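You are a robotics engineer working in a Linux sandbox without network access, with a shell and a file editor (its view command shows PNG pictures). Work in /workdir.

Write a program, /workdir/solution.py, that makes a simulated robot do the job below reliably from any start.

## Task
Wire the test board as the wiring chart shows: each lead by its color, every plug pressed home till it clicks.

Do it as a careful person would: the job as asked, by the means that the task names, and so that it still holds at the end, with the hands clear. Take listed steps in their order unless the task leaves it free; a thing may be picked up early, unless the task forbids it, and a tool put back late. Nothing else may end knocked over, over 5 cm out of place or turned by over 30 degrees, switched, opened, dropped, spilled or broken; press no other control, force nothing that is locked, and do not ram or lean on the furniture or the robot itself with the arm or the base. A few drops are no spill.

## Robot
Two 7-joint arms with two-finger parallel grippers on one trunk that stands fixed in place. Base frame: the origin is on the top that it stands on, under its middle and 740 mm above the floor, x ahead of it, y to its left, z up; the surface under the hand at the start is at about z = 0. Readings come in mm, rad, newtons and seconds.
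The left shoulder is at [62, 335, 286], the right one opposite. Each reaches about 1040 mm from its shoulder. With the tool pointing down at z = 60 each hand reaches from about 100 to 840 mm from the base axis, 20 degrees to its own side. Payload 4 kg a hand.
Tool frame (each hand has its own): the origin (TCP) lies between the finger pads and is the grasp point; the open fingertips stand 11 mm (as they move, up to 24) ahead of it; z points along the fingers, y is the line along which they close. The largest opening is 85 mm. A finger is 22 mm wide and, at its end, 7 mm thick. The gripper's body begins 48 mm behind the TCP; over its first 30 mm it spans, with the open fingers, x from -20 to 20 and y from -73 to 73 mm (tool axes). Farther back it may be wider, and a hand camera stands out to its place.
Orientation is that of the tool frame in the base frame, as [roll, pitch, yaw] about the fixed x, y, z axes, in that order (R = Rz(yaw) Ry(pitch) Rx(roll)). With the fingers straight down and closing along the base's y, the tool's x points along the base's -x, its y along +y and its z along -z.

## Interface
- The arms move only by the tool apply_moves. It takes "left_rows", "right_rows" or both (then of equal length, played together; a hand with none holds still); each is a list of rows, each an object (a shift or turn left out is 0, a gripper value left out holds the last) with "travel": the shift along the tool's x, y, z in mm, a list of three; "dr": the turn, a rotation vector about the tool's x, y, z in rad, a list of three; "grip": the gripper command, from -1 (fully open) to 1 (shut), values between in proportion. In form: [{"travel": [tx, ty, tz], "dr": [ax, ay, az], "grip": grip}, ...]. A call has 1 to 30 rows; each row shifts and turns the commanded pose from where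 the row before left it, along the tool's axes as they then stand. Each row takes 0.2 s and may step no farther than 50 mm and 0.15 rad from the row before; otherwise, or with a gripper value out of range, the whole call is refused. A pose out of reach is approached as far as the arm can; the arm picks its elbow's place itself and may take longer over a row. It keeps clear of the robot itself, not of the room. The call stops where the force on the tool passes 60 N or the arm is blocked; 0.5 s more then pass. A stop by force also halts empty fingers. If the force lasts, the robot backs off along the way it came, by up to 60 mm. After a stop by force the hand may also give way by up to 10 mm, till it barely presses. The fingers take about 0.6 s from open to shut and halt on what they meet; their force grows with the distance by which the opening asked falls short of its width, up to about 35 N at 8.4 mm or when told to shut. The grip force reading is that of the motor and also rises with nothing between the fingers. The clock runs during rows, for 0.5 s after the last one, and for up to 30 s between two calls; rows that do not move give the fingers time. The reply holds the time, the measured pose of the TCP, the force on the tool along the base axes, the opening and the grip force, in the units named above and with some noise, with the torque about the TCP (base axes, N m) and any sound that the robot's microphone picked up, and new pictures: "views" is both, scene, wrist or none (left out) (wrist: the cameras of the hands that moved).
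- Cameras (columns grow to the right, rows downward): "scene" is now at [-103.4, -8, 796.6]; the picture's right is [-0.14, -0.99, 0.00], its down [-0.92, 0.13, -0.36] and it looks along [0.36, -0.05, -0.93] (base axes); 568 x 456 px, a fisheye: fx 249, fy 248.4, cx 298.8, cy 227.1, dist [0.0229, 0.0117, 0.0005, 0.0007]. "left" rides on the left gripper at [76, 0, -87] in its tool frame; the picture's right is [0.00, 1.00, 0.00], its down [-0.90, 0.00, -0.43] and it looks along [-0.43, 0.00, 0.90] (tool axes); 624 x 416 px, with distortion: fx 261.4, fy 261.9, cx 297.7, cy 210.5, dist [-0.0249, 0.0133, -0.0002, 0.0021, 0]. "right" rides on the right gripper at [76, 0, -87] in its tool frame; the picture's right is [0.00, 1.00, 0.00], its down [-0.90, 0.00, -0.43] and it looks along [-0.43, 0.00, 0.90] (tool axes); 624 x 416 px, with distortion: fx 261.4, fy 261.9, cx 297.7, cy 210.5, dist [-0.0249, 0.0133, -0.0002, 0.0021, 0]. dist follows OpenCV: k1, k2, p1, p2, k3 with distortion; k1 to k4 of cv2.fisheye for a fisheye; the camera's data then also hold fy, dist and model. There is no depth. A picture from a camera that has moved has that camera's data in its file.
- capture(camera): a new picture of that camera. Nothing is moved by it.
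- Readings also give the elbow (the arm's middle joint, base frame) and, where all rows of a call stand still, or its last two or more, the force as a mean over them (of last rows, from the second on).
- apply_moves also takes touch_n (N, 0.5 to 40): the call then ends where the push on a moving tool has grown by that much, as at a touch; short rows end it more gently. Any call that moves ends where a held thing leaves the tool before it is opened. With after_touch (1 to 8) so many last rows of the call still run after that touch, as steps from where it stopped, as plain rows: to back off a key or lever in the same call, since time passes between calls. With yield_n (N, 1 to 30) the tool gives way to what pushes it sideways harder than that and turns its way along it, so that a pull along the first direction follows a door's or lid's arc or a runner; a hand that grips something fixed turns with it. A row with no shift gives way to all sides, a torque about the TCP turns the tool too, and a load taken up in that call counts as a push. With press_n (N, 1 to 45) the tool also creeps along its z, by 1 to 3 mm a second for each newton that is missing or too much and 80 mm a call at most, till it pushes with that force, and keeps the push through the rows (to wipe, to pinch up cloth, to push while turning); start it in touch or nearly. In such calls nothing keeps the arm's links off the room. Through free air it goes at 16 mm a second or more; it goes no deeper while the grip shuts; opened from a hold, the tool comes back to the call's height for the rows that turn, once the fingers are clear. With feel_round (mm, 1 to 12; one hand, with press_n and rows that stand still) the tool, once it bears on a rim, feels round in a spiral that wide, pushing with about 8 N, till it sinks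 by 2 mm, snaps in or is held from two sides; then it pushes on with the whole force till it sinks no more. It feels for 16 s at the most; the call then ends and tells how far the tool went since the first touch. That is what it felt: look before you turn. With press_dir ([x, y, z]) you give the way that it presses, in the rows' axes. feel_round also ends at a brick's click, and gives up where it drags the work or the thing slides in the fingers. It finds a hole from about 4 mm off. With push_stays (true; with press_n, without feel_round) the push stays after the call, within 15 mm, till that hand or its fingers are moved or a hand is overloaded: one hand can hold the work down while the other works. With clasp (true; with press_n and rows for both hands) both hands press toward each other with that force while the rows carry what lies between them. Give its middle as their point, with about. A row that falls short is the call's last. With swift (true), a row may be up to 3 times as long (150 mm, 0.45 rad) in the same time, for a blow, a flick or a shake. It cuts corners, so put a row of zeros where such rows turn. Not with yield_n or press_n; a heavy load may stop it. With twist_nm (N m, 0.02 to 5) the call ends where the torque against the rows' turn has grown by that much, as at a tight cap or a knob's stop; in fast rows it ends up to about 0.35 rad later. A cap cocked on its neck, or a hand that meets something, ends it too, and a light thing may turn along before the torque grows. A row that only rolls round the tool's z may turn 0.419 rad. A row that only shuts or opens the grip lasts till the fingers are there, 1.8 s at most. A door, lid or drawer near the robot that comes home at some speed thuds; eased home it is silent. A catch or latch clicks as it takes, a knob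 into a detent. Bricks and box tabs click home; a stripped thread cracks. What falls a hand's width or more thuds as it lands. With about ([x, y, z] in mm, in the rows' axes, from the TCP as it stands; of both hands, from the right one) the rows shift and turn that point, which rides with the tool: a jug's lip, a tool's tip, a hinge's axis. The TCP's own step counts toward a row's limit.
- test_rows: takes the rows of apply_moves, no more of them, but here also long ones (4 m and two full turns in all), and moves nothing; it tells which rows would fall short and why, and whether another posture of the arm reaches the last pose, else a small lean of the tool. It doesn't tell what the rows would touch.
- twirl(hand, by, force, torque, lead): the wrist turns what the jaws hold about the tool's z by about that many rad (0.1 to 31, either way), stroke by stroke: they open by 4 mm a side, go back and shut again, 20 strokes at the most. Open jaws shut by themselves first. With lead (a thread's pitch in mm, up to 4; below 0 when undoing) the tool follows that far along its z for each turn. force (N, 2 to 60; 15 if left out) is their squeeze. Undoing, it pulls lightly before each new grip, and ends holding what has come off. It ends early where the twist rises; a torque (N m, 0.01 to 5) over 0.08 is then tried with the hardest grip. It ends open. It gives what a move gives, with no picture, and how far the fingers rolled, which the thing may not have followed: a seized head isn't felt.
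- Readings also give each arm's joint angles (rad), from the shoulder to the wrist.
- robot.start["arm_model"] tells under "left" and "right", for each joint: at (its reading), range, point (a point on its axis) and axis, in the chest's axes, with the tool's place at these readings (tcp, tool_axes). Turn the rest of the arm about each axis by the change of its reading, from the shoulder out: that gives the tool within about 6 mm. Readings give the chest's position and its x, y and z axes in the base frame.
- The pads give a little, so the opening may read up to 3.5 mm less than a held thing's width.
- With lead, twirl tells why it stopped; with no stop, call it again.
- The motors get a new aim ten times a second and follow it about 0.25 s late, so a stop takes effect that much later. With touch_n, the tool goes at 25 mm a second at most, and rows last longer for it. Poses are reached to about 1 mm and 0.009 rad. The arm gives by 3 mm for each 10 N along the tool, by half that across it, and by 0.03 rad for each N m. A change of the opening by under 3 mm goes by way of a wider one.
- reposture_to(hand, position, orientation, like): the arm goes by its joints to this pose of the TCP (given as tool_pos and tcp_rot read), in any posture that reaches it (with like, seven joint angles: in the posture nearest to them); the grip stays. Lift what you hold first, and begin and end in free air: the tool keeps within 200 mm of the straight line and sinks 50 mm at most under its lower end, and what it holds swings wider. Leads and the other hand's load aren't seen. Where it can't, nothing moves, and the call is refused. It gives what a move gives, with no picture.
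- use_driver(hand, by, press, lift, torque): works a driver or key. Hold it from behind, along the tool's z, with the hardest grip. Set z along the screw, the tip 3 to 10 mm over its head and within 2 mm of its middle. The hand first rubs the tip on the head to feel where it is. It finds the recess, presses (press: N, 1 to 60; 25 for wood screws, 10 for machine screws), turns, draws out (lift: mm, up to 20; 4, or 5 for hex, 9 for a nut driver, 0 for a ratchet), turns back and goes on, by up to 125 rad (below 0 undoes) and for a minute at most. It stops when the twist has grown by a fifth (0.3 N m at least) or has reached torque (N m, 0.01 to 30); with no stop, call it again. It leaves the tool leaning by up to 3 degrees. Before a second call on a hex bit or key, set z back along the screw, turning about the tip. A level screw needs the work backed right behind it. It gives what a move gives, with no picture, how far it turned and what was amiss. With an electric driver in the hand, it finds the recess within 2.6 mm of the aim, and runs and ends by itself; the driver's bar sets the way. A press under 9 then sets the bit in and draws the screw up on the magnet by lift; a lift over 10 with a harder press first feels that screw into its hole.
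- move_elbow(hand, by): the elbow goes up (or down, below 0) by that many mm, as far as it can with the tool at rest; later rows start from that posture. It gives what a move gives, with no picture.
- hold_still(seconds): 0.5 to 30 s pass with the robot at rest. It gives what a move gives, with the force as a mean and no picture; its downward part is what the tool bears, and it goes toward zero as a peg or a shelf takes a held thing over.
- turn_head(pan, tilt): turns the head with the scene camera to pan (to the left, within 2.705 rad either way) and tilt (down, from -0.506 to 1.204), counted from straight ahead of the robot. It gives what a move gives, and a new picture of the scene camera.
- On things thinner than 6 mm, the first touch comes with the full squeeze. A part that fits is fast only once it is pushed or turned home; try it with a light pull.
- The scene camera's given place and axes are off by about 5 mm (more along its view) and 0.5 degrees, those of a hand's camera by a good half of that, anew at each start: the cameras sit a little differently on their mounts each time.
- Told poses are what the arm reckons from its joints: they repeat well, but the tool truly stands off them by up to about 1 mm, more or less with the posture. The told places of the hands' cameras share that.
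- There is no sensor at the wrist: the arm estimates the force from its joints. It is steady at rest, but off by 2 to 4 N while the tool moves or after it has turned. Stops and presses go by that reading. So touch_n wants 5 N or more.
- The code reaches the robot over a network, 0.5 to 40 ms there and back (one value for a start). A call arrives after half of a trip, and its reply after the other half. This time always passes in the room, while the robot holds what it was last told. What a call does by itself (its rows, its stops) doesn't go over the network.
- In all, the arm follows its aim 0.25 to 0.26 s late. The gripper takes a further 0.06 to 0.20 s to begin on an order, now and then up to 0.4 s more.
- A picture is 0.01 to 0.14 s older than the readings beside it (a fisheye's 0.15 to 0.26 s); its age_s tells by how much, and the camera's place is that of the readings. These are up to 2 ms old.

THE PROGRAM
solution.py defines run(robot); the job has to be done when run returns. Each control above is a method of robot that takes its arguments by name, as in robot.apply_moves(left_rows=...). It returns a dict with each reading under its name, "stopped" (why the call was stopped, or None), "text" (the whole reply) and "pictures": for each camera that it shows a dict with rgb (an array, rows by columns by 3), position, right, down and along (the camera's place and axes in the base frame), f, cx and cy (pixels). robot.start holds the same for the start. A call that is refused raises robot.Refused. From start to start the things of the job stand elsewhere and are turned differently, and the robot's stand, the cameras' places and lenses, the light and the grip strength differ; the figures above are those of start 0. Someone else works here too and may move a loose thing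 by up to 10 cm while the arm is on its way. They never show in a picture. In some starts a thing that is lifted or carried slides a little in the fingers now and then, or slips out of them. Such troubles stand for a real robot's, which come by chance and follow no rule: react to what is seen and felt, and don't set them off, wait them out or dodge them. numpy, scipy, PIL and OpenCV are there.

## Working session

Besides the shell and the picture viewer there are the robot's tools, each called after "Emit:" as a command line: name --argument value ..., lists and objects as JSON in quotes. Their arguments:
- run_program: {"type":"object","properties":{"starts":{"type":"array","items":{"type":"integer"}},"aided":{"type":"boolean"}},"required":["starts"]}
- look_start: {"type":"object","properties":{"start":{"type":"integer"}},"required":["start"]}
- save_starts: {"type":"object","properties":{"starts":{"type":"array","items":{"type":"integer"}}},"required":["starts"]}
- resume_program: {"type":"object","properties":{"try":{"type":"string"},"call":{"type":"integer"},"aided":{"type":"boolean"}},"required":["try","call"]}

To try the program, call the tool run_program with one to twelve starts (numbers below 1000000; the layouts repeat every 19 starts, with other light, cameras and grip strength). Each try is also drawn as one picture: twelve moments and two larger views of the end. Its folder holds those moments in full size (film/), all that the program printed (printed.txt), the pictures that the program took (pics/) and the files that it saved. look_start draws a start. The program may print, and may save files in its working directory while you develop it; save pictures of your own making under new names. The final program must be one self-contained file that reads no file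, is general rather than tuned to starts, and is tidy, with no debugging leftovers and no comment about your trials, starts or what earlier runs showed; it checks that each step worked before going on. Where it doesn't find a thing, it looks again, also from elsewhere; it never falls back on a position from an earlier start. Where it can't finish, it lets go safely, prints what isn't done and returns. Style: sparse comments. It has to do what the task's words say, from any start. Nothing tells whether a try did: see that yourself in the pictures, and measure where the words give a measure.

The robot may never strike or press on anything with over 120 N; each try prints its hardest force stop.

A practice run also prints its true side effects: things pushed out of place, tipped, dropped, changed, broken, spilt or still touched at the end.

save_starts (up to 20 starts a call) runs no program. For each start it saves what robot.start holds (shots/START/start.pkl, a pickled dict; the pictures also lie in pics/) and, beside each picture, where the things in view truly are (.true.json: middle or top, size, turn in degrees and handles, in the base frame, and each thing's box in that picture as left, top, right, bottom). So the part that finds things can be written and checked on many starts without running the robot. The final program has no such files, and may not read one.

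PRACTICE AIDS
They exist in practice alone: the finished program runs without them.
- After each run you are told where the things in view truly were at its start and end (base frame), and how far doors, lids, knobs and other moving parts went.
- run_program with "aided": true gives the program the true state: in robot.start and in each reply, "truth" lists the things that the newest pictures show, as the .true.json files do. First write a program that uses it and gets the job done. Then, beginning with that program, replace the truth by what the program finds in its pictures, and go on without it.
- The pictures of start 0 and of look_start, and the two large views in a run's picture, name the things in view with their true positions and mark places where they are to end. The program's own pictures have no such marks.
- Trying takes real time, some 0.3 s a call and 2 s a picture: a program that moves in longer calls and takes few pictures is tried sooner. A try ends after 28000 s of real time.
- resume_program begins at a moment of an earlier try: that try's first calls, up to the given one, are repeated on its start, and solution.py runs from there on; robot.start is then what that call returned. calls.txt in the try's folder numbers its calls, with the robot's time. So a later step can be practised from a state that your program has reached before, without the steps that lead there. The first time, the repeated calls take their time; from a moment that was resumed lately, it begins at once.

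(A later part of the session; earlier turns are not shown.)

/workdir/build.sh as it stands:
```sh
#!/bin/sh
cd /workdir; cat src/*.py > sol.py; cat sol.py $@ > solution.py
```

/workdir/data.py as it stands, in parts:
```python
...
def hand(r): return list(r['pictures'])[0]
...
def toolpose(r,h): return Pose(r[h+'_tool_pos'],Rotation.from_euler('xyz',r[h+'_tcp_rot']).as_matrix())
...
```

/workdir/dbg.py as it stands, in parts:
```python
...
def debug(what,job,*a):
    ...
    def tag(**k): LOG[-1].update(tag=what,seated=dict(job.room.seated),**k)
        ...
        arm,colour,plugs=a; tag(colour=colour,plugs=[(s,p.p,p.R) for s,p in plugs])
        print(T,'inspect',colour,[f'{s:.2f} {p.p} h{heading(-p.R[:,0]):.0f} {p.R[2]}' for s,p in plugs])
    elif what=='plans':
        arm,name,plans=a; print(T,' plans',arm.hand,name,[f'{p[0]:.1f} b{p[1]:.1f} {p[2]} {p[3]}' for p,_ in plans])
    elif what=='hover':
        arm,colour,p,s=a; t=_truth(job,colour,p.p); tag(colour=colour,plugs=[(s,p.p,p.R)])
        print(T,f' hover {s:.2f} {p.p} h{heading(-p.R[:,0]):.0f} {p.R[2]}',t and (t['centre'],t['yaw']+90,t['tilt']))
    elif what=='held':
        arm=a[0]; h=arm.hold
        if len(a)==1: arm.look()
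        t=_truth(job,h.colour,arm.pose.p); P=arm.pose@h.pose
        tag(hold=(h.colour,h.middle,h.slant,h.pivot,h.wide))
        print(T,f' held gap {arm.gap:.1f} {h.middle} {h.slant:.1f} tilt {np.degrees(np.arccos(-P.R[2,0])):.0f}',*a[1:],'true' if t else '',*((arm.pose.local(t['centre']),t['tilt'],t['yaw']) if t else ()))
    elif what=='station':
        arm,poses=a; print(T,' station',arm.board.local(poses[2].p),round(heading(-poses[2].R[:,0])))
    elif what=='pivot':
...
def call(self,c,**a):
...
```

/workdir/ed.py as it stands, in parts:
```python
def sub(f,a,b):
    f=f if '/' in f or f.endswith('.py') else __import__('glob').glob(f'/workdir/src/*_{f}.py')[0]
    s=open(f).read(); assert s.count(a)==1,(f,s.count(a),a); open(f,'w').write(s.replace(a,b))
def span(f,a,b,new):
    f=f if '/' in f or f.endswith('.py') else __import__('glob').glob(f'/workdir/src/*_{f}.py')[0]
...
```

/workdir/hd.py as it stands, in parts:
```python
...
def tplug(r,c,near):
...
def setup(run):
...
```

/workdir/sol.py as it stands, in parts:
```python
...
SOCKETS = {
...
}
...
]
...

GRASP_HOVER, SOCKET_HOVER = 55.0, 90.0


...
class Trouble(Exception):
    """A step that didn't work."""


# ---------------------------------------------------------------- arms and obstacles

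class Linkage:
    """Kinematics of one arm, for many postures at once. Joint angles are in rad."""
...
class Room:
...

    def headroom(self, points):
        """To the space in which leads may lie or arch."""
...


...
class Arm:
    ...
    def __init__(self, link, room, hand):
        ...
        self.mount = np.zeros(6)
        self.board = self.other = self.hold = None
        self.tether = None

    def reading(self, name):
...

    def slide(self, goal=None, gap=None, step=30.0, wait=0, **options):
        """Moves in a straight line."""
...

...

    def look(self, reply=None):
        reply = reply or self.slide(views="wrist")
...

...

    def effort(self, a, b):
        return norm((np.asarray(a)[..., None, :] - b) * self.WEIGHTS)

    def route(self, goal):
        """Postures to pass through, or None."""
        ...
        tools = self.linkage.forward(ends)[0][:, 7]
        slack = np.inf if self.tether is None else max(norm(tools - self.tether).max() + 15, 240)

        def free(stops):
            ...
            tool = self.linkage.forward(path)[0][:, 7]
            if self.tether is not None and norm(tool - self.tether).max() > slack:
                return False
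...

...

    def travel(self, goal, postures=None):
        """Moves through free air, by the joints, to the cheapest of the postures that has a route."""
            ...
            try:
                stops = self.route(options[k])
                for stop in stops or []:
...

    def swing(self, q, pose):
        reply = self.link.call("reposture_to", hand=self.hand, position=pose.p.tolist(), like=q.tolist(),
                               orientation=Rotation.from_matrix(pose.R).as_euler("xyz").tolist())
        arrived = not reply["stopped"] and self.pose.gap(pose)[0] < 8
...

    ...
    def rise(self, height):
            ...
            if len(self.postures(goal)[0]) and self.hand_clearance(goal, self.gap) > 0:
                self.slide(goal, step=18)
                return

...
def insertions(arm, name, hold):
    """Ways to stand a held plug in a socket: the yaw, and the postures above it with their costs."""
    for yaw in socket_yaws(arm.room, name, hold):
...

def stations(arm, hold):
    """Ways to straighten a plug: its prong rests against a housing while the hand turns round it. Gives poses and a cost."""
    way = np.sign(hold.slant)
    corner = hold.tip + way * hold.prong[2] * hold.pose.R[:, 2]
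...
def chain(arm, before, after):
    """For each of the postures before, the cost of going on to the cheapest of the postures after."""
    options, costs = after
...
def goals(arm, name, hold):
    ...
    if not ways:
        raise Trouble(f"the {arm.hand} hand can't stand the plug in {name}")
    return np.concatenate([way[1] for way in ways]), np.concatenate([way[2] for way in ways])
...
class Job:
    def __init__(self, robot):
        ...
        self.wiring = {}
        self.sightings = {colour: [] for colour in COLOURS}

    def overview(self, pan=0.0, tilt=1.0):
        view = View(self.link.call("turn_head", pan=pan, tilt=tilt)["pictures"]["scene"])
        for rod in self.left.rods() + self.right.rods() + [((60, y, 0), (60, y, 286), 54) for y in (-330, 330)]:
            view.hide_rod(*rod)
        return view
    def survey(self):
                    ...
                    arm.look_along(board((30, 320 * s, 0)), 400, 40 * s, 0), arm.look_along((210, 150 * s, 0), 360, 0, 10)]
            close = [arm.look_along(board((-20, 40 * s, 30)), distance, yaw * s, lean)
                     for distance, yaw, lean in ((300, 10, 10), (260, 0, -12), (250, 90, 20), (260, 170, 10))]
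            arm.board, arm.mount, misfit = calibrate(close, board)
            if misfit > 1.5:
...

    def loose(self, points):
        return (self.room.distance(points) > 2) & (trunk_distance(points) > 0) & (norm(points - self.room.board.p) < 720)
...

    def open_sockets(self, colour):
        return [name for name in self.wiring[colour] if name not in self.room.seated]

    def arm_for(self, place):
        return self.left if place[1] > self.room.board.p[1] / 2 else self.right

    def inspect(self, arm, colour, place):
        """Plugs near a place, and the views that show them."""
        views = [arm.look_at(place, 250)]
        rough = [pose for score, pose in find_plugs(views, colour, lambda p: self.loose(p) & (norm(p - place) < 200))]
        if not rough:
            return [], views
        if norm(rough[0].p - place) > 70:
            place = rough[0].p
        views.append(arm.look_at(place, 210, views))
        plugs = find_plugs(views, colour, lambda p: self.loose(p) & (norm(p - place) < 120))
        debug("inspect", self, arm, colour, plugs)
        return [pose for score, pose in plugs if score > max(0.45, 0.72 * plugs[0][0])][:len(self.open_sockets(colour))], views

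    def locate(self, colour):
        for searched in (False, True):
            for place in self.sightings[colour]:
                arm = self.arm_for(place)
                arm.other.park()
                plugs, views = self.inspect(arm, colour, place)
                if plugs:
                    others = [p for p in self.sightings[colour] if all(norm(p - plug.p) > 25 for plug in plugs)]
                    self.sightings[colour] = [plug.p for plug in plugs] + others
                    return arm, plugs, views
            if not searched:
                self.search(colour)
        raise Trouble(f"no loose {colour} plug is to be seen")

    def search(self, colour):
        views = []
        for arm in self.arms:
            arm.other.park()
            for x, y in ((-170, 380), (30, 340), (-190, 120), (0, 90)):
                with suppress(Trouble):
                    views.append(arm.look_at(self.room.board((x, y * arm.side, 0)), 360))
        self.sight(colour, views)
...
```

View /workdir/v/a.png

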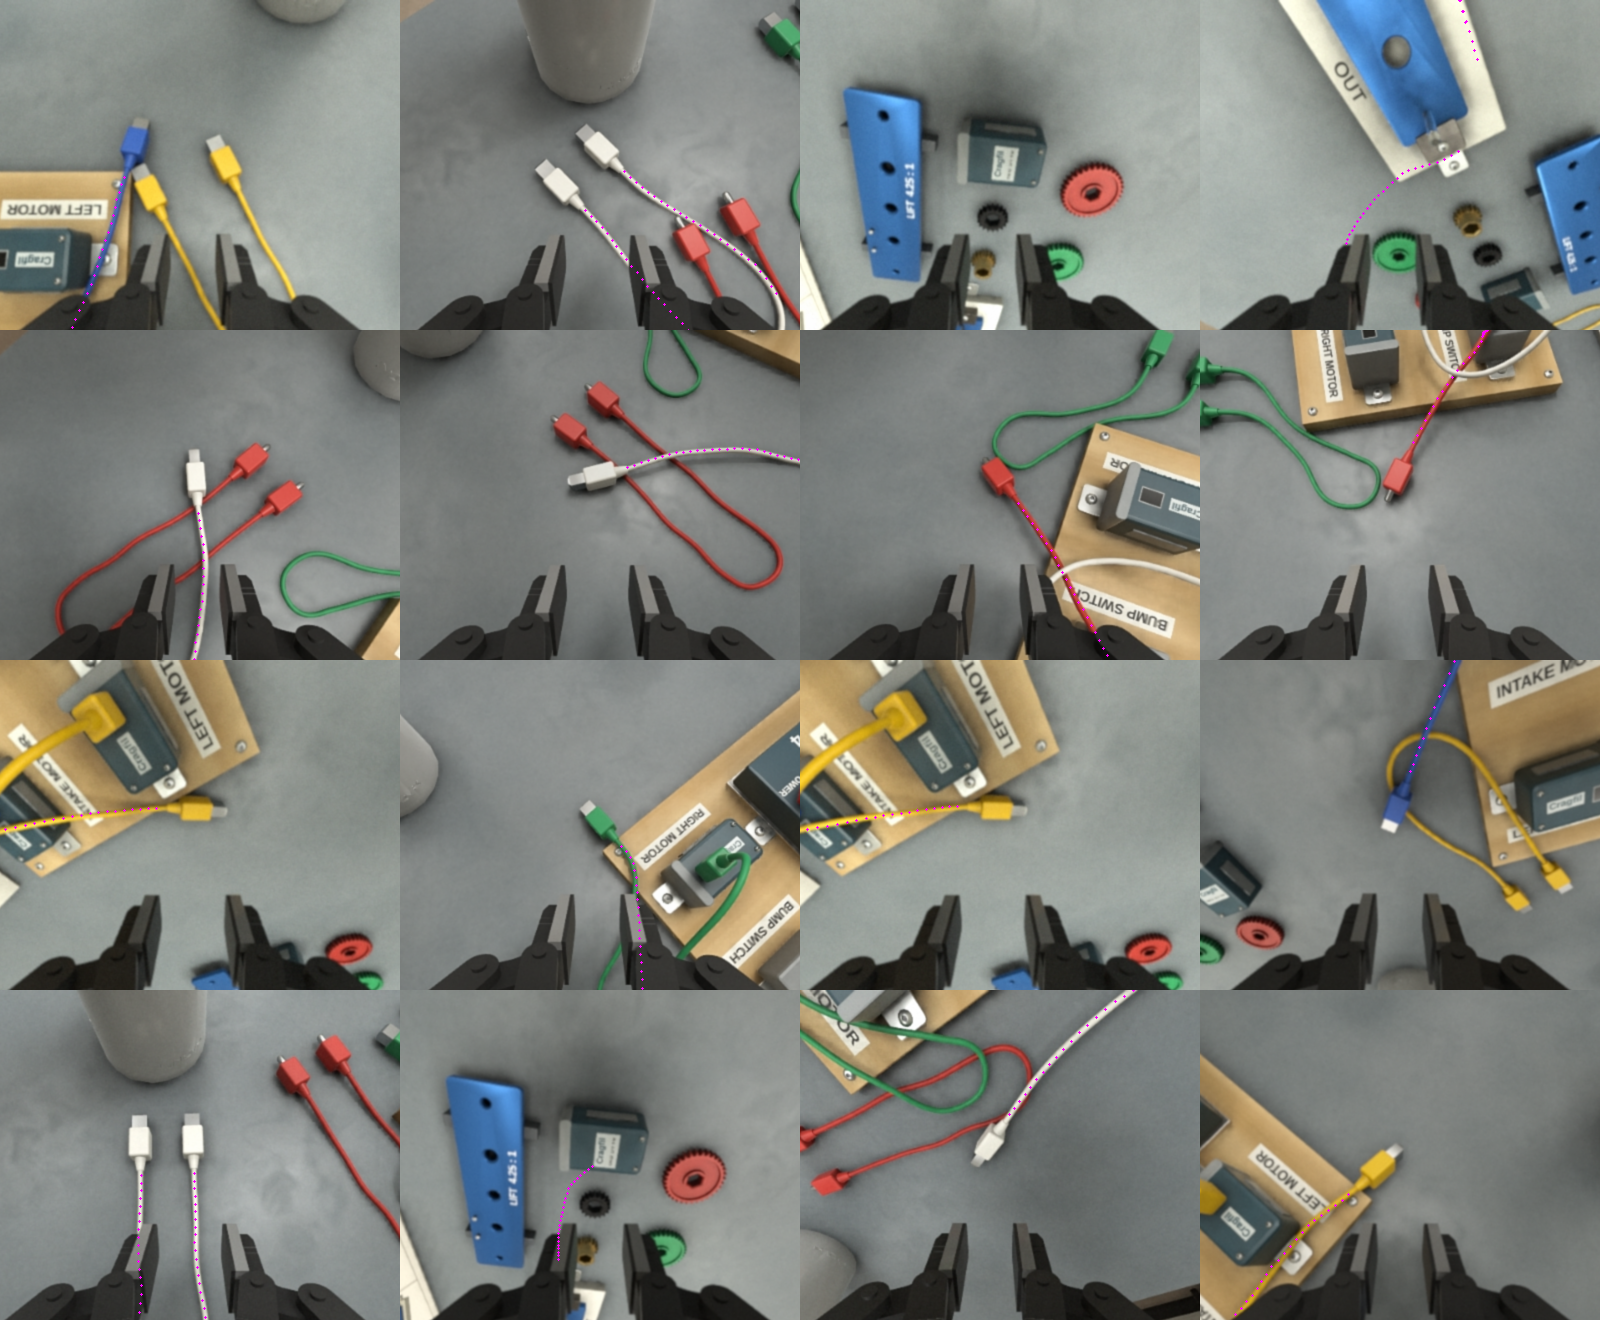

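```bash
cd /workdir && cp -r src v/src012 && python3 - <<'E'
from ed import *
# head
sub('head','''GRASP_HOVER, SOCKET_HOVER = 55.0, 90.0
''','''ALONG_TOOL = np.array([[0, 0, 1.0], [0, -1, 0], [1, 0, 0]])
LEAD_LENGTH = 420.0

GRASP_HOVER, SOCKET_HOVER, LOOP_HEIGHT = 55.0, 80.0, 285.0
''')
sub('head','''    """A step that didn't work."""
''','''    """A step that didn't work."""


class Slip(Exception):
    """The lead has left the fingers."""
''')
# room
span('kin','    def headroom(',None,'''    def ceiling(self, points):
        """The height up to which leads may lie or arch at these places."""
        heights = [np.full(points.shape[:-1], 45.0)]
        if self.board is not None:
            heights.append(70 - np.maximum(self.board_distance(points * (1, 1, 0)), 0))
        for name in self.seated:
            heights.append(np.interp(norm((points - self.socket(name))[..., :2]), (110, 240), (135, 45)))
        return np.max(heights, 0)

    def headroom(self, points):
        return points[..., 2] - self.ceiling(points)

    def above(self, pose, rise):
        """A pose over this one at which the hand and a held plug are clear of the leads."""
        return pose.shifted(max(rise, 46 - self.headroom(pose.p)) * Z)
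''')
# arm
sub('arm','''        self.board = self.other = self.hold = None
        self.tether = None
''','''        self.board = self.other = None
        self.hold = self.tether = None  # the plug in the fingers, and where the other end of its lead is
''')
span('arm','    def slide(','    def look(','''    def command(self, control, **arguments):
        reply = self.link.call(control, **arguments)
        if self.hold and self.gap < 8:
            self.aim, self.hold = self.pose, None
            raise Slip("the plug slipped out of the fingers")
        return reply

    def slide(self, *goals, gap=None, step=30.0, wait=0, **options):
        """Moves in straight lines."""
        stops = [self.aim]
        for goal in goals or [self.aim]:
            start = stops[-1]
            far, angle = start.gap(goal)
            count = int(np.clip(np.ceil(max(far / step, angle / 6)), 1, (30 - wait) // max(len(goals), 1)))
            stops += [start.toward(goal, (k + 1) / count) for k in range(count)]
        stops += stops[-1:] * wait
        rows = [{"travel": a.local(b.p).round(5).tolist(), "dr": rotvec(a.R.T @ b.R).round(7).tolist()}
                for a, b in zip(stops, stops[1:])]
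        if gap is not None:
            rows[0]["grip"] = float(1 - gap / 42.5)
        reply = self.command("apply_moves", **{f"{self.hand}_rows": rows}, **options)
        cut_short = reply["stopped"] or "out of reach" in reply["text"] or "press_n" in options
        self.aim = self.pose if cut_short else stops[-1]
        return reply

    def reach(self, *goals, **options):
        reply = self.slide(*goals, **options)
        far, angle = self.pose.gap(goals[-1])
        if far > 6 or angle > 3:
            raise Trouble(f"the {self.hand} hand fell {far:.0f} mm short ({reply['stopped'] or 'out of reach'})")
        return reply

''')
sub('arm','''        reply = self.link.call("reposture_to", hand=self.hand, position=pose.p.tolist(), like=q.tolist(),
                               orientation''','''        reply = self.command("reposture_to", hand=self.hand, position=pose.p.tolist(), like=q.tolist(),
                             orientation''')
sub('arm','''    def effort(self''','''    def winding(self, pose):
        """A cost for having the cable, which leaves the fingers on the side away from the camera, run round the hand."""
        facing = unit(-pose.R[:2, 0]) @ unit((self.tether - pose.p)[:2])
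        return max(0, np.degrees(np.arccos(np.clip(facing, -1, 1))) - 80) ** 2 / 1400

    def effort(self''')
sub('arm','self.slide(goal, step=18)','self.slide(goal, step=20)')
# plug
s=open('src/d_plug.py').read()+'''

def standing_plug(views, mattes, colour, board, name):
    """How clearly a plug of this colour stands in a socket, and how far it stands above its home."""
    yaws = (0, 30, 60, 90, 120, 150) if name in ROUND_SOCKETS else (0,)
    x, y, proud, yaw = np.array(list(product((-1.5, 0, 1.5), (-1.5, 0, 1.5), range(-2, 11), yaws))).T
    places, turns = board(SOCKETS[name] + np.c_[x, y, BODY[0] + proud]), board.R @ turn(Z, yaw) @ turn(Y, 90)
    score, seen = np.sum([plug_scores(v, m, colour, places, turns, 1.8) for v, m in zip(views, mattes)], 0)
    score = score / np.maximum(seen, 1)
    return score.max(), proud[score > score.max() - 0.03].mean()
'''
open('src/d_plug.py','w').write(s)
E
cat > src/f_plan.py <<'E'


# ---------------------------------------------------------------- planning a plug's way

class Hold:
    """A plug between the fingers: its middle in the tool frame, its slant from the tool's z, and which way it is gripped."""
    STRAIGHT, ASKEW = 7.0, 21.0

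    def __init__(self, colour, middle, slant, wide=True):
        self.colour, self.middle, self.slant, self.wide = colour, middle, slant, wide
        self.pose = Pose(middle, turn(Y, slant) @ ALONG_TOOL)
        sides = [0, 1, 2] if wide else [0, 2, 1]
        self.body, self.prong = BODY[sides], PIN if colour == ROUND_LEAD else BLADE[sides]
        self.tip = self.pose((BODY[0] + 2 * self.prong[0]) * X)

    def swivelled(self, slant):
        side = self.pose(box_skin(-self.body * (1, 0, 1), self.body * (1, 0, 1), 1))
        pivot = np.average(side, 0, 1e-6 + ((abs(side[:, 0]) < 11) & (side[:, 2] < finger_reach(16))))
        return Hold(self.colour, pivot + turn(Y, slant - self.slant) @ (self.middle - pivot), slant, self.wide)

    def straightened(self):
        return self.swivelled(np.copysign(self.STRAIGHT, self.slant))

    def upright_at(self, point, yaw):
        R = leaning(yaw, -self.slant)
        return Pose(point - R @ self.tip, R)

    def measured(self, view, tool):
        """The hold near this one that best fits the plug's edges in the hand's own picture."""
        slope = cv2.Sobel(np.log(view.rgb + 15), cv2.CV_32F, 0, 1, ksize=1)
        sight = unit((self.middle - tool.local(view.pose.p)) * (1, 0, 1))
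        out = np.cross(Y, sight)
        across, deep, swivel = np.mgrid[-12:12.1:0.4, -7.5:7.6:1.5, -30:41:2.5].reshape(3, -1)
        middles = self.middle + np.outer(across, out) + np.outer(deep, sight)
        turns = turn(Y, self.slant + swivel) @ ALONG_TOOL

        def edge(x, z, beyond, ys):
            points = (middles + turns @ (x, 0, z) + beyond * out)[:, None] + np.outer(ys, Y)
            steep = norm(sample(slope, view.project(tool(points))).mean(1))
            return steep / (steep + 0.25)

        (length, half, thick), bevel = self.body - 1.3, 2.5 if self.colour == ROUND_LEAD else 1.5
        end, ys = (BODY[0] + 2 * self.prong[0] - bevel, self.prong[2] - bevel), (self.prong[1] - 2) * np.array([-0.7, 0, 0.7])
        prong = edge(*end, bevel, ys) - 0.7 * np.max([edge(*end, bevel - inside, ys) for inside in (1.5, 2.2, 3)], 0)
        face = np.max([edge(x, self.body[2], 0, (-3, 0, 3)) for x in np.arange(-7, 9.1, 1.6)], 0)
        fit = (prong - face + 1.5 * edge(length, thick, 1.3, (-5, -2, 2, 5)) + 0.4 * edge(-23, 2.3, 0, (0,))
               + 0.7 * edge(-length, -thick, -1.3, (1 - half, half - 1)) + 0.4 * edge(-11.5, thick + 0.8, 0, (-4, 0, 4)))
        k = (fit - (deep / 6) ** 2 - (across / 16) ** 2 - (swivel / 45) ** 2).argmax()
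        return Hold(self.colour, middles[k], self.slant + swivel[k], self.wide)


def grasp(plug, colour, lean, height):
    """The tool's pose on a plug, leaning over its cable with the fingertips that high above its underside, and the hold."""
    pitch = np.clip(np.degrees(np.arcsin(plug.R[2, 0])), -50, 0 if plug.p[2] < 13 else 30)
    frame = Pose(plug.p, turn(Z, heading(plug.R[:, 0])) @ turn(Y, -pitch))
    if frame.p[2] < rest_height(frame) + 5:
        frame.p[2] = rest_height(frame)
    R = leaning(180, lean)
    tool = Pose(np.array([-15 + 0.28 * lean, 0, height - BODY[2]]) - R @ (-11, 0, finger_reach(16)), R)
    return frame @ tool, Hold(colour, tool.inverse().p, 90 - lean)


def lead_cover(views, colour, plugs):
    """A function that tells how surely points lie in a lead, other than in one plug, given for each view."""
    layers = []
    for view, plug in zip(views, plugs):
        own = np.zeros(view.open.shape, np.uint8)
        for low, high in (((-13.5, -9.3, -8.3), (13.5, 9.3, 8.3)), ((-30, -5, -5), (0, 5, 5)), ((0, -8, -6), (26, 8, 6))):
            cv2.fillConvexPoly(own, cv2.convexHull(np.int32(view.project(plug(box_skin(low, high, 99))).round())), 1)
        own = cv2.dilate(own, disc(1))
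        layers.append([(matte(view, c, view.scale(plug.p)) > 0.5) * np.float32(1 - own * (c in (colour, "white")))
                       for c in COLOURS])

    def cover(points):
        seen = np.array([view.sees(points) for view in views])
        votes = np.array([[sample(image, view.project(points)) for image in images] for view, images in zip(views, layers)])
        return np.where(seen[:, None], votes, 1).min(0).max(0) * seen.any(0)
    return cover


def insertions(arm, name, hold):
    """Ways to stand a held plug in a socket: the yaw, and the postures above it with their costs."""
    turns = range(0, 360, 30) if name in ROUND_SOCKETS else (0, 180) if hold.wide else (90, 270)
    ways = []
    for yaw in heading(arm.board.R[:, 0]) + np.array(turns):
        home = hold.upright_at(arm.board(SOCKETS[name]) - 2 * hold.prong[0] * Z, yaw)
        room = min(arm.hand_clearance(home, 22), arm.room.distance(home(finger_points(22))).min())
        options, costs = arm.postures(arm.room.above(home, SOCKET_HOVER), home)
        if room > -0.5 and len(options):
            ways.append((yaw, options, costs + max(0, 6 - room) / 3 + arm.winding(home)))
    if not ways:
        raise Trouble(f"the {arm.hand} hand can't stand the plug in {name}")
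    return ways


def goals(arm, name, hold):
    _, options, costs = zip(*insertions(arm, name, hold))
    return np.concatenate(options), np.concatenate(costs)


def stations(arm, hold):
    """Ways to straighten a plug: its prong rests against a housing while the hand turns round it.
    Gives the poses of that turn, the step back from the housing and a cost."""
    way = np.sign(hold.slant)
    stages = [hold.swivelled(slant) for slant in np.linspace(hold.slant, way * Hold.STRAIGHT, 5)]
    for middle, size, top in HOUSINGS[:-1]:
        for point, outward in zip(*outline(middle, np.array(size, float), top - 12, 25, 16)):
            point, back, arc = arm.board(point), 7 * arm.board.R @ outward, []
            for stage in stages:
                R = leaning(heading(way * back), way * max(32 - abs(stage.slant), -24))
                arc.append(Pose(point - R @ (stage.tip + way * stage.prong[2] * stage.pose.R[:, 2]), R))
            body = np.r_[arc[0](hold.pose(box_skin(-BODY, BODY, 8))), arc[0](finger_points(16)), arc[-1](finger_points(16))]
            ends = [pose.shifted(by) for pose in (arc[0], arc[-1]) for by in (0, back)]
            if arm.room.distance(body + back).min() > 4 and min(arm.hand_clearance(pose, 16) for pose in ends) > 8:
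                crowding = sum(max(0, 1 - norm(arm.room.socket(name) - point) / 110) for name in arm.room.seated)
                yield arc, back, 2 * crowding + arm.winding(arc[0])


def chain(arm, before, after):
    """For each of the postures before, the cost of going on to the cheapest of the postures after."""
    options, costs = after
    return (arm.effort(before, options) + costs).min(-1)


def plan_grasp(arm, colour, plug, cover, name):
    """The cheapest way to take a plug for a socket: its cost, what lies in the way, its style, opening and postures."""
    try:
        onward = goals(arm, name, grasp(plug, colour, 46, 1)[1].straightened())
    except Trouble:
        return None
    plans = []
    for lean, height in product((54, 46, 38, 30, 22), (1.3, 5)):
        tool, _ = grasp(plug, colour, lean, height)
        hover = arm.room.above(tool, GRASP_HOVER)
        options, costs = arm.postures(hover, tool)
        for gap in (32, 26, 22) if len(options) else ():
            fingers = tool(np.r_[finger_points(gap), finger_points(18)])
            room = min(arm.hand_clearance(tool, gap) - 1, arm.room.distance(fingers).min())
            if room < 0 or arm.hand_clearance(hover, gap) < 8:
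                continue
            centres, radii = hand_spheres(gap)
            clutter = (arm.room.clutter_distance(tool(centres)) - radii).min()
            blocked = min(cover(np.r_[fingers, fingers + 6 * Z]).sum() / 4, 6)
            cost = (abs(lean - 48) / 16 + (height > 2) + (32 - gap) ** 2 / 60 + max(0, 5 - room) / 4
                    + np.clip(4 - clutter, 0, 8) / 6 + blocked)
            ahead = costs + chain(arm, options, onward)
            plans.append((cost + (0.2 * arm.effort(arm.q, options) + ahead).min(), blocked, (lean, height), gap, (options, 3 * ahead)))
    return min(plans, key=lambda plan: plan[0], default=None)


def plan_tow(arm, plug, cable, cover, tried):
    """The cheapest pinch on a plug or its cable, to carry it out of a tight place: its cost, pose, opening and postures."""
    spots = [(plug.p, plug.R[:, 0], 25, 0)]
    spots += [(cable[k], cable[k - 1] - cable[k + 1], 18, 1.5 + k / 6) for k in range(1, len(cable) - 1, 2)]
    plans = []
    for (spot, along, gap, cost), flip, lean in product(spots, (0, 180), (0, 20, -20, 40)):
        R = leaning(heading(-along) + flip, lean)
        tool = Pose(np.maximum(spot, (-np.inf, -np.inf, 2)) - R @ (-8 * np.sign(lean), 0, finger_reach(gap)), R)
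        fingers = tool(finger_points(gap))
        room = min(arm.hand_clearance(tool.shifted(-6 * Z), gap), arm.room.distance(fingers + 4 * Z).min())
        options, costs = arm.postures(arm.room.above(tool, GRASP_HOVER), tool) if room > 1 else ((), ())
        if len(options):
            cost += (abs(lean - 5) / 30 + max(0, 5 - room) / 3 + min(cover(np.r_[fingers, fingers - 3 * Z]).sum() / 4, 6)
                     + sum(3 * (norm(tool.p - place) < 8) for place in tried))
            plans.append((cost + (0.2 * arm.effort(arm.q, options) + costs).min(), tool, gap, (options, costs)))
    return min(plans, key=lambda plan: plan[0], default=None)


def resting_places(arm, carried, axes, cover):
    """Poses, with their postures, that lay a plug where it is easy to take; carried is its pose in the tool frame."""
    room, spots = arm.room, Room.grid(BODY[2])[::5, ::5].reshape(-1, 3)
    spots = spots[(room.distance(spots) > 40) & (room.clutter_distance(spots) > 30) & (trunk_distance(spots) > 65)
                  & (spots[:, 0] > 120) & (norm(spots - room.board.p) < 440) & (norm(spots - arm.tether) < 250)]
    around = np.concatenate([radius * turn(Z, np.arange(0, 360, 8))[:, 0] for radius in (12, 22, 32)])
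    effort = norm(spots - arm.pose(carried.p)) / 70 + np.minimum(cover(spots[:, None] * (1, 1, 0.4) + around).sum(1) / 2, 3)
    lowest = (np.r_[finger_points(16), carried(box_skin(-BODY, BODY + 10 * X, 99))] @ axes[2]).min()
    wishes = []
    for (spot, cost), yaw in product(zip(spots, effort), range(-150, 181, 30)):
        R = turn(Z, yaw) @ axes
        back = unit(-(R @ carried.R)[:2, 0])
        cost += abs(yaw) / 70 + 1 - back @ unit((arm.tether - spot)[:2])
        wishes.append((cost, spot, heading(-back), Pose((*(spot - R @ carried.p)[:2], 2 - lowest), R)))
    for _, spot, ahead, tool in sorted(wishes, key=lambda wish: wish[0])[:600]:
        grasps = [grasp(Pose(spot, turn(Z, ahead + off)), None, 42, 1.3)[0] for off in (0, -25, 25)]
        if all(arm.hand_clearance(pose, 32) > 6 for pose in grasps + [tool]) and len(arm.postures(grasps[0])[0]):
            postures = arm.postures(room.above(tool, GRASP_HOVER), tool)
            if len(postures[0]):
                yield tool, postures
E
python3 - <<'E'
from ed import *
sub('job','''            close = [arm.look_along(board((-20, 40 * s, 30)), distance, yaw * s, lean)
                     for distance, yaw, lean in ((300, 10, 10), (260, 0, -12), (250, 90, 20), (260, 170, 10))]
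            arm.board, arm.mount, misfit = calibrate(close, board)''','''            close = [(arm.look_along(board((-20, 40 * s, 30)), distance, yaw * s, lean), arm.pose)
                     for distance, yaw, lean in ((300, 10, 10), (260, 0, -12), (250, 90, 20), (260, 170, 10))]
            arm.board, arm.mount, misfit = calibrate(*zip(*close), arm.gap, board)''')
sub('job','''        self.sightings = {colour: [] for colour in COLOURS}
''','''        self.sightings = {colour: [] for colour in COLOURS}
        self.setbacks = dict.fromkeys(COLOURS, 0)
        self.proud = set()  # sockets in which a plug stands without being home
        self.pinches = []
        self.cover = lambda points: np.zeros(points.shape[:-1])
''')
span('job','    def loose(',None,'''    def open_sockets(self, colour):
        return [name for name in self.wiring[colour] if name not in self.room.seated]

    def anchors(self, colour):
        return [self.room.socket(name) for name in self.wiring[colour] if name in self.room.seated]

    def loose(self, colour, points):
        """Whether a loose plug of this colour can be at these points."""
        free = (self.room.distance(points) > 2) & (trunk_distance(points) > 0) & (norm(points - self.room.board.p) < 720)
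        return np.all([free] + [norm(points - anchor) < LEAD_LENGTH for anchor in self.anchors(colour)], 0)

    def sight(self, colour, views):
        """Notes where plugs of a colour seem to lie, the likeliest first."""
        found = [(score, pose.p) for view in views for score, pose in find_plugs([view], colour, lambda p: self.loose(colour, p))]
        found = [(score - 0.3 * (self.room.clutter_distance(p[None])[0] < 0) - p[2] / 150, p) for score, p in found]
        places = []
        for _, place in sorted(found, key=lambda f: -sum(max(score, 0) ** 3 for score, p in found if norm(p - f[1]) < 25)):
            if all(norm(place - other) > 25 for other in places):
                places.append(place)
        self.sightings[colour] = places[:4]

    def arm_for(self, place):
        arm = self.left if place[1] > self.room.board.p[1] / 2 else self.right
        arm.other.park()
        return arm

    def inspect(self, arm, colour, place):
        """Plugs near a place, and the views that show them."""
        def found(views, radius):
            return find_plugs(views, colour, lambda p: self.loose(colour, p) & (norm(p - place) < radius))

        views = []
        for distance in (250, 210, 230):
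            views.append(arm.look_at(place, distance, views))
            plugs = found(views, 170) if views[1:] else []
            debug("inspect", self, arm, colour, plugs)
            if plugs and plugs[0][0] > 0.5 and sum(view.sees(plugs[0][1].p) for view in views) > 1:
                plugs = [pose for score, pose in plugs if score > max(0.5, 0.72 * plugs[0][0])]
                return plugs[:len(self.open_sockets(colour))], views
            rough = found(views[-1:], 220)
            if rough and rough[0][0] > 0.4:
                place = rough[0][1].p if norm(rough[0][1].p - place) > 50 else place
            elif views[1:] and not plugs:
                break
        return [], views

    def locate(self, colour):
        for searched in (False, True):
            while self.sightings[colour]:
                place = self.sightings[colour].pop(0)
                if all(norm(place - anchor) < LEAD_LENGTH + 60 for anchor in self.anchors(colour)):
                    arm = self.arm_for(place)
                    plugs, views = self.inspect(arm, colour, place)
                    if plugs:
                        self.sightings[colour] = [plug.p for plug in plugs]
                        return arm, plugs, views
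            if not searched:
                self.search(colour)
        raise Trouble("no loose plug of it is to be seen")

    def search(self, colour):
        views = []
        for side, (x, y) in product((1, -1), ((-170, 380), (30, 340), (-190, 120), (0, 90))):
            place = self.room.board((x, y * side, 0))
            if all(norm(place - anchor) < LEAD_LENGTH for anchor in self.anchors(colour)):
                with suppress(Trouble):
                    views.append(self.arm_for(place).look_at(place, 340 + 20 * (self.setbacks[colour] % 3)))
        self.sight(colour, views)

    def pick(self, colour):
        """Takes up a plug and gives the arm and its socket; or moves it to where it can be taken and gives None."""
        nearer, plugs, views = self.locate(colour)
        covers = [lead_cover(views, colour, [plug] * len(views)) for plug in plugs]
        name = min(self.open_sockets(colour), key=lambda name: norm(self.room.socket(name) - plugs[0].p))
        plans = []
        for arm in (nearer, nearer.other):
            arm.tether = (self.anchors(colour) + [plugs[-1].p])[0]
            if min([np.inf] + [plan[0][0] for plan in plans]) > 5:
                plans += [(plan, plug, cover, arm) for plug, cover in zip(plugs, covers)
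                          if (plan := plan_grasp(arm, colour, plug, cover, name))]
        debug("plans", self, name, plans)
        if not plans:
            self.cover = covers[0]
            return self.tow(colour, plugs[0], views)
        (_, blocked, style, gap, postures), plug, self.cover, arm = min(
            plans, key=lambda p: p[0][0] + (p[3] is not nearer) + norm(p[1].p - self.room.socket(name)) / 40)
        arm.other.park()
        arm.slide(gap=gap)
        tool, _ = grasp(plug, colour, *style)
        arm.travel(self.room.above(tool, GRASP_HOVER), postures)
        views.append(arm.look(arm.reach(tool.shifted(GRASP_HOVER * Z), wait=2, views="wrist")))
        mattes = [matte(view, colour, view.scale(plug.p)) for view in views]
        plug = fit_plug(views, mattes, colour, plug, lying)
        (score,), _ = plug_scores(views[-1], mattes[-1], colour, plug.p[None], plug.R[None], 1.8)
        debug("hover", self, arm, colour, plug, score)
        if score < 0.4:
            raise Trouble("the plug is no longer where it was")
        tool, hold = grasp(plug, colour, *style)
        arm.reach(tool.shifted(20 * Z))
        arm.slide(tool, step=5, touch_n=12)
        if arm.pose.gap(tool)[0] > 4:
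            raise Trouble("the fingers met something above the plug")
        self.grip(arm, hold)
        self.sightings[colour].sort(key=lambda place: norm(place - plug.p) < 15)
        arm.rise(self.room.above(tool, 65).p[2])
        self.check_hold(arm)
        return arm, name

    def grip(self, arm, hold):
        arm.slide(gap=0, wait=4)
        if not 12.5 < arm.gap < 17.2:
            raise Trouble(f"the fingers closed to {arm.gap:.1f} mm, which is no plug's width")
        arm.hold = Hold(hold.colour, hold.middle, hold.slant, arm.gap > 15.1)

    def check_hold(self, arm):
        view = arm.look()
        arm.hold = arm.hold.measured(view, arm.pose)
        debug("held", self, arm)
        return view

    def tow(self, colour, plug, views):
        cable, shows = trace_lead(views, [matte(view, colour, view.scale(plug.p)) for view in views], plug, 25)
        cable = cable[np.cumsum(shows < 0.4) < 5]
        plans = [(plan, arm) for arm in self.arms if (plan := plan_tow(arm, plug, cable, self.cover, self.pinches))]
        if not plans:
            raise Trouble("no hand can get at its plug")
        (_, tool, gap, postures), arm = min(plans, key=lambda p: p[0][0] + norm(p[1].linkage.shoulder - plug.p) / 300)
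        debug("tow", self, arm.hand, _, tool.p, gap, tool.R[:, 2])
        self.pinches.append(tool.p)
        arm.other.park()
        arm.slide(gap=gap)
        arm.travel(self.room.above(tool, GRASP_HOVER), postures)
        arm.reach(tool.shifted(25 * Z))
        arm.slide(tool.shifted(-6 * Z), step=4, touch_n=8)
        arm.slide(gap=0, wait=4)
        debug("pinched", self, arm.pose.p - tool.p, arm.gap)
        if not 0.8 < arm.gap < 22:
            raise Trouble("the fingers missed the lead")
        carried, axes = arm.pose.inverse() @ plug, arm.aim.R
        arm.rise(self.room.above(tool, 65).p[2])
        self.lay_down(arm, colour, carried, axes)

    def lay_down(self, arm, colour, carried, axes):
        for _, (tool, postures) in zip(range(4), resting_places(arm, carried, axes, self.cover)):
            with suppress(Trouble):
                arm.travel(self.room.above(tool, GRASP_HOVER), postures, tethered=True)
                arm.reach(tool.shifted(25 * Z))
                break
        arm.slide(Pose((*arm.aim.p[:2], 22), arm.aim.R), step=5, touch_n=7)
        self.sightings[colour].insert(0, arm.pose(carried.p))
        debug("laid", self, arm.pose(carried.p), heading(-(arm.pose @ carried).R[:, 0]), arm.gap)
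        self.let_go(arm)

    def let_go(self, arm):
        arm.hold = None
        arm.slide(gap=max(arm.gap, 23), wait=2)
        arm.rise(arm.aim.p[2] + 35)
        arm.slide(gap=32)
        aside = arm.aim.shifted(35 * unit(arm.aim.R[:, 0] * (1, 1, 0)) + 50 * Z)
        if arm.hand_clearance(aside, 32) > 10 and len(arm.postures(aside)[0]):
            arm.slide(aside, step=15)
        arm.rise(LOOP_HEIGHT)

    def straighten(self, arm, name):
        hold = arm.hold
        onward, plans = goals(arm, name, hold.straightened()), []
        for arc, back, cost in stations(arm, hold):
            before, after = (self.room.above(pose.shifted(back), 75) for pose in (arc[0], arc[-1]))
            options, costs = arm.postures(before, arc[0], arc[-1], after)
            if len(options):
                costs = costs + chain(arm, options, onward)
                detour = norm(arm.pose.p - arc[0].p) + norm(arc[0].p - self.room.socket(name))
                cost += detour / 120 + (arm.effort(arm.q, options) + costs).min()
                plans.append((cost, arc, back, before, after, (options, costs)))
        if not plans:
            raise Trouble("there is no place to straighten the plug")
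        _, arc, back, before, after, postures = min(plans, key=lambda plan: plan[0])
        arm.travel(before, postures, tethered=True)
        debug("station", self, arm, arc[0])
        arm.reach(arc[0].shifted(back + 25 * Z))
        arm.reach(arc[0].shifted(back), step=5, touch_n=10)
        arm.reach(arc[0], gap=arm.gap - 3.3, wait=2)
        debug("pivot", self, arm, arm.reach(*arc[1:]))
        force = arm.reading("wrist_force") @ unit(back)
        arm.slide(gap=0, wait=2)
        arm.hold = hold.straightened()
        arm.reach(arc[-1].shifted(back), after, step=20)
        self.check_hold(arm)

    def insert(self, arm, name):
        """Tries once to press the held plug home."""
        socket = arm.board(SOCKETS[name])
        yaw, *postures = min(insertions(arm, name, arm.hold), key=lambda way: chain(arm, arm.q, way[1:]))
        depth = 2 * arm.hold.prong[0]
        hover = self.room.above(arm.hold.upright_at(socket - depth * Z, yaw), SOCKET_HOVER)
        arm.travel(hover, postures, tethered=True)
        self.check_hold(arm)
        if abs(arm.hold.slant) < Hold.ASKEW + 6:
            arm.reach(arm.hold.upright_at(socket + 16 * Z, yaw), step=20)
            self.check_hold(arm)
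            arm.reach(arm.hold.upright_at(socket + 6 * Z, yaw))
            if self.press(arm, arm.hold.upright_at(socket - depth * Z, yaw)):
                return True
            arm.rise(hover.p[2])
            self.check_hold(arm)
        return False

    def press(self, arm, home):
        """Pushes the plug down, feeling for the socket and rocking it if need be. True once it has clicked."""
        def clicked():
            return self.link.heard("snap") > clicks

        clicks, hold = self.link.heard("snap"), arm.hold
        push = {"press_n": 20, "press_dir": (-Z @ home.R).tolist()}
        debug("push", self, arm, home, arm.slide(home.shifted(-3 * Z), step=2.5, touch_n=7))
        if not clicked() and arm.pose.p[2] - home.p[2] < 2 * hold.prong[0] - 3.5:
            debug("push", self, arm, home, arm.slide(wait=4, **push))
        if not clicked():
            debug("push", self, arm, home, arm.slide(wait=4, feel_round=4, **push))
        for angle in (4, -8, 12, -16, 8):
            if not clicked() and arm.pose.gap(home)[0] < 2 * hold.prong[0] + 4:
                tip, R = arm.aim(hold.tip), arm.aim.R @ turn(Y, angle)
                debug("push", self, arm, home, arm.slide(Pose(tip - R @ hold.tip, R), step=0.5, **push))
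        if clicked():
            debug("push", self, arm, home, arm.slide(wait=2, **push))
        return clicked()

    def seat(self, arm, name):
        for _ in range(3):
            for _ in range(3):
                if abs(arm.hold.slant) > Hold.ASKEW:
                    self.straighten(arm, name)
            if self.insert(arm, name):
                self.room.seated[name] = arm.hold.colour
                self.let_go(arm)
                debug("seated", self, arm)
                return
        raise Trouble(f"the plug didn't click into {name}")

    def draw_out(self, name):
        """Takes up a plug that stands in its socket without being home."""
        colour = self.room.seated[name]
        arm = self.arm_for(self.room.socket(name))
        arm.tether = self.room.socket(next(other for other in self.wiring[colour] if other != name))
        hold = Hold(colour, np.array([-5.0, 0, 20]), Hold.STRAIGHT)
        del self.room.seated[name]
        yaw, *postures = min(insertions(arm, name, hold), key=lambda way: chain(arm, arm.q, way[1:]))
        tool = hold.upright_at(arm.board(SOCKETS[name]) + (4 - 2 * hold.prong[0]) * Z, yaw)
        arm.slide(gap=24)
        arm.travel(self.room.above(tool, SOCKET_HOVER), postures)
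        arm.reach(tool.shifted(30 * Z))
        arm.reach(tool, step=4, touch_n=10)
        self.grip(arm, hold)
        arm.rise(self.room.above(tool, SOCKET_HOVER).p[2])
        self.check_hold(arm)
        return arm, name

    def review(self):
        """Looks which sockets hold their plugs."""
        arm = min(self.arms, key=lambda arm: norm(arm.pose.p - self.room.board.p))
        arm.other.park()
        views = []
        for y in (80, 0, -80):
            views.append(arm.look_at(self.room.board((0, y * arm.side, 50)), 250, views))
        self.proud.clear()
        for colour, names in self.wiring.items():
            mattes = [matte(view, colour, view.scale(self.room.board.p)) for view in views]
            for name in names:
                score, proud = standing_plug(views, mattes, colour, arm.board, name)
                debug("review", self, name, score, proud)
                if score < 0.35:
                    self.room.seated.pop(name, None)
                elif name not in self.room.seated or proud > 3.5:
                    self.room.seated[name] = colour
                    self.proud.add(name)

    def unfinished(self, colour):
        return [name for name in self.wiring[colour] if name in self.proud or name not in self.room.seated]

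    def advance(self, colour):
        """Does the next plug of a lead. False if that went wrong."""
        try:
            proud = next((name for name in self.wiring[colour] if name in self.proud), None)
            self.proud.discard(proud)
            self.setbacks[colour] += bool(proud)
            taken = self.draw_out(proud) if proud else self.pick(colour) or self.pick(colour)
            if taken:
                self.seat(*taken)
            self.setbacks[colour] += not taken
            return True
        except (Trouble, Slip) as trouble:
            print(f"The {colour} lead: {trouble}.")
            self.setbacks[colour] += 1
            self.recover(colour)
            return False

    def recover(self, colour):
        for arm in self.arms:
            with suppress(Trouble, Slip):
                if arm.hold:
                    arm.slide(gap=0, wait=2)
                    arm.rise(self.room.above(arm.aim, 0).p[2])
                    axes = leaning(heading(-arm.aim.R[:, 0]), min(90 - arm.hold.slant, 45))
                    self.lay_down(arm, colour, arm.hold.pose, axes)
            if arm.pose.p[2] < LOOP_HEIGHT - 20:
                self.sightings[colour].insert(0, arm.pose.p * (1, 1, 0))
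                self.let_go(arm)

    def wire(self):
        def urgency(colour):
            row = sum(SOCKETS[name][0] for name in self.wiring[colour])
            return self.setbacks[colour] // 2 + len(self.unfinished(colour)), colour != ROUND_LEAD, -row

        pops, reviewed = 0, False
        for _ in range(60):
            pending = [colour for colour in self.wiring if self.unfinished(colour) and self.setbacks[colour] < 8]
            if pending:
                reviewed = False
                if self.advance(min(pending, key=urgency)) and self.link.heard("pop") == pops:
                    continue
            if reviewed:
                return
            self.review()
            pops, reviewed = self.link.heard("pop"), True


def run(robot):
    job = Job(robot)
    try:
        job.survey()
        job.wire()
    except Trouble as trouble:
        print(f"Stopped: {trouble}.")
    for arm in job.arms:
        with suppress(Trouble):
            arm.park()
    missing = [f"{colour} plug in {name}" for colour in job.wiring for name in job.unfinished(colour)]
    if missing or not job.wiring:
        print("Not done:", ", ".join(missing) or "no lead is wired")
    else:
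        print("All leads are wired as the chart shows.")
    debug("end", job)
''')
sub('arm','def route(self, goal):','def route(self, goal, tethered):')
sub('arm','slack = np.inf if self.tether is None else max(norm(tools - self.tether).max() + 15, 240)','slack = max(norm(tools - self.tether).max() + 15, 250) if tethered else np.inf')
sub('arm','if self.tether is not None and norm','if tethered and norm')
sub('arm','def travel(self, goal, postures=None):','def travel(self, goal, postures=None, tethered=False):')
sub('arm','self.route(options[k])','self.route(options[k], tethered)')
sub('job','''        force = arm.reading("wrist_force") @ unit(back)\n''','')
span('dbg.py',"    elif what=='plans':","    elif what=='hover':","""    elif what=='plans':
        name,plans=a; print(T,' plans',name,[f'{arm.hand[0]} {p[0]:.1f} b{p[1]:.1f} {p[2]} {p[3]}' for p,_,_,arm in plans])
    elif what=='review':
        tag(); print(T,'review %s %.2f %.1f'%a)
""")
sub('dbg.py',"        if len(a)==1: arm.look()\n","")
sub('dbg.py',"h.slant,h.pivot,h.wide","h.slant,h.wide")
sub('dbg.py',"arm,poses=a; print(T,' station',arm.board.local(poses[2].p),round(heading(-poses[2].R[:,0])))","arm,P=a; print(T,' station',arm.board.local(P.p),round(heading(-P.R[:,0])),f'w{arm.winding(P):.1f}')")
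sub('dbg.py',"        print(T,'inspect',colour,[","        print(T,'inspect',arm.hand[0],colour,[")
E
./build.sh dbg.py; cat > t_h.py <<'E'
from hd import *
import time
res=[]
for run in sys.argv[1:]:
    job,log,V=setup(run); prev=None
    for r in log:
        if r['tag']!='held': continue
        h=hand(r); T=toolpose(r,h); t=tplug(r,r['hold'][0],T.p)
        if t is None: continue
        m=T.local(t['centre']); lean=np.degrees(np.arctan2(T.R[2,0],-T.R[2,2]))
        H=Hold(*r['hold'][:3],r['hold'][-1])
        if abs(lean+8)<1: H=prev
        t0=time.process_time(); prev=F=H.measured(V(r),T); t0=time.process_time()-t0
        ts=min(t['tilt']-lean,-t['tilt']-lean,key=lambda s:abs(s-F.slant)); tip=Hold(H.colour,m,ts,H.wide).tip
        e=[F.slant-ts,*(F.tip-tip)[[0,2]]]; res.append([H.slant>30,*e])
        if abs(e[0])>6 or norm(np.array(e[1:]))>4: print(run[-2:],r['n'],H.colour,f'{H.slant:.0f} {ts:.0f}',np.array(e))
res=np.array(res)
for k in (1,0): print(res[res[:,0]==k].mean(0),res[res[:,0]==k].std(0),t0)
E
python3 t_h.py 012_start0 012_start3 012_start8
cat > t_r.py <<'E'
from hd import *
for run in sys.argv[1:]:
    job,log,V=setup(run)
    for r in log:
        if r['tag']!='seated': continue
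        v=V(r); B=getattr(job,hand(r)).board; out=[]
        for c,ns in job.wiring.items():
            M=matte(v,c,v.scale(B.p))
            for n in ns:
                if v.sees(B(SOCKETS[n])+12*Z):
                    s,p=standing_plug([v],[M],c,B,n); out.append(f"{c[0].upper() if n in r['seated'] else c[0]}{s:.2f}/{p:.0f}")
        print(r['n'],*out)
E
python3 t_r.py 012_start0 012_start3 012_start8
```

```text
t0 160 white 8 9 [9.1 7.1 0.2]
t0 202 white 44 27 [ 32.1  10.8 -11.1]
t0 241 red 44 44 [-4.8 -3.1  2.7]
t0 254 red 8 9 [-6.1 -2.7  0.1]
t3 134 white 44 28 [-4.1 -2.7 -3.4]
t3 147 white 8 28 [-5.  -2.  -4.5]
t3 151 white 23 28 [-2.6 -1.  -3.9]
t3 186 white 44 48 [ 9.  -0.5 -5.1]
t3 199 white 8 33 [-2.4 -4.4  0. ]
t3 368 yellow 52 45 [ 7.1 -0.8 -1.6]
t3 410 green 44 44 [ 0.1 -4.1 -1.7]
t3 450 green 44 38 [-1.9 -4.  -0.7]
t3 464 green 8 18 [-2.5 -3.8 -1.9]
t8 65 blue 44 44 [-2.4 -4.   1.1]
t8 186 white 10 12 [3.6 5.4 2.1]
t8 260 red 0 7 [-6.4 -0.8 -2.1]
t8 300 red 8 11 [-10.6  -6.1   1.2]
[ 1.   0.5 -2.1 -0.6] [0.  6.7 2.7 2.5] 0.16729439300000237
[ 0.   0.1 -1.2 -1. ] [0.  3.3 1.9 1.4] 0.16729439300000237
80 r0.00/4 r0.00/4 y0.00/4 g0.00/4 g0.00/4 b0.00/4 B0.92/1 w0.00/4 w0.02/4
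127 r0.00/4 y0.00/4 B0.89/-2 B0.95/1 w0.00/4
166 r0.00/4 r0.00/4 g0.00/4 W0.58/1 w0.03/4
226 r0.00/4 y0.00/4 g0.00/4 B0.96/4 W0.78/0
264 R0.95/1 y0.00/4 y0.00/4 g0.00/4 g0.00/4 B0.51/1 W0.37/2 W0.43/2
309 R0.95/3 B0.94/1 B0.81/2 W0.65/0 W0.63/0
348 R0.93/1 R1.00/-0 Y0.95/0 y0.00/4 g0.00/4 B0.43/4 B0.92/0 W0.11/8 W0.89/0
402 R0.99/1 y0.00/4 G0.93/-0 g0.00/4 B0.53/0 B0.92/1 W0.12/-0 W0.63/2
441 R0.97/1 Y0.92/2 y0.00/4 G0.95/1 G0.95/0 B0.66/1 B0.98/0 W0.18/4
83 r0.00/4 r0.00/4 y0.00/4 g0.00/4 B0.93/2 b0.00/4 w0.00/4
118 r0.00/4 r0.00/4 y0.00/4 y0.00/4 g0.00/4 B0.89/-0 B0.93/1 w0.02/4 w0.09/-0
160 r0.00/4 r0.00/4 y0.00/4 g0.00/4 g0.00/4 B0.47/0 W0.43/-2 w0.03/4
213 r0.00/4 r0.00/4 y0.00/4 g0.00/4 B0.60/3 W0.31/-1 W0.60/2
251 R0.96/1 y0.00/4 y0.00/4 g0.00/4 g0.00/4 B0.45/0 W0.31/6 W0.37/5
309 R0.82/6 R0.76/-1 y0.00/4 y0.00/4 g0.00/4 B0.78/0 B0.96/-1 W0.83/1 W0.78/2
352 R0.89/1 R0.98/-1 Y0.95/1 y0.00/4 g0.00/4 B0.97/0 B0.94/0 W0.38/-0 W0.86/4
393 R0.93/3 Y0.43/2 Y0.94/3 g0.00/4 B0.99/3 W0.29/1
434 R0.37/0 R0.99/1 Y0.00/4 G0.95/2 g0.00/4 B0.83/1 B0.95/0 W0.29/-2 W0.67/6
474 R0.99/2 Y0.97/3 Y0.00/4 G0.94/0 G0.94/1 B0.66/0 B0.97/0 W0.24/6
88 r0.00/4 y0.00/4 B0.93/0 b0.00/4 w0.00/4
154 r0.00/4 y0.00/4 g0.00/4 B0.51/-2 B0.95/1 w0.00/4
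192 r0.00/4 r0.00/4 g0.00/4 W0.62/-0 w0.01/4
230 r0.00/4 r0.00/4 y0.00/4 y0.00/4 g0.00/4 g0.00/4 B0.81/2 B0.99/0 W0.40/-1 W0.80/1
266 R0.95/1 y0.00/4 y0.00/4 g0.00/4 g0.00/4 B0.69/0 W0.28/6 W0.00/4
309 R0.96/0 R0.56/4 y0.00/4 y0.00/4 g0.00/4 B0.95/1 B0.97/1 W0.37/0 W0.14/-0
347 R0.95/1 Y0.88/-0 y0.00/4 g0.00/4 B0.76/3 B0.71/2 W0.00/4
386 R0.99/0 Y0.79/3 Y0.93/1 g0.00/4 g0.00/4 W0.37/8 W0.00/4
423 R0.99/0 Y0.94/1 G0.95/-0 g0.00/4 B0.85/0 B0.96/1 W0.22/8 W0.00/4
461 R0.66/2 R0.91/1 Y0.53/-0 Y0.70/0 G0.94/0 B0.86/-2 W0.02/4
```

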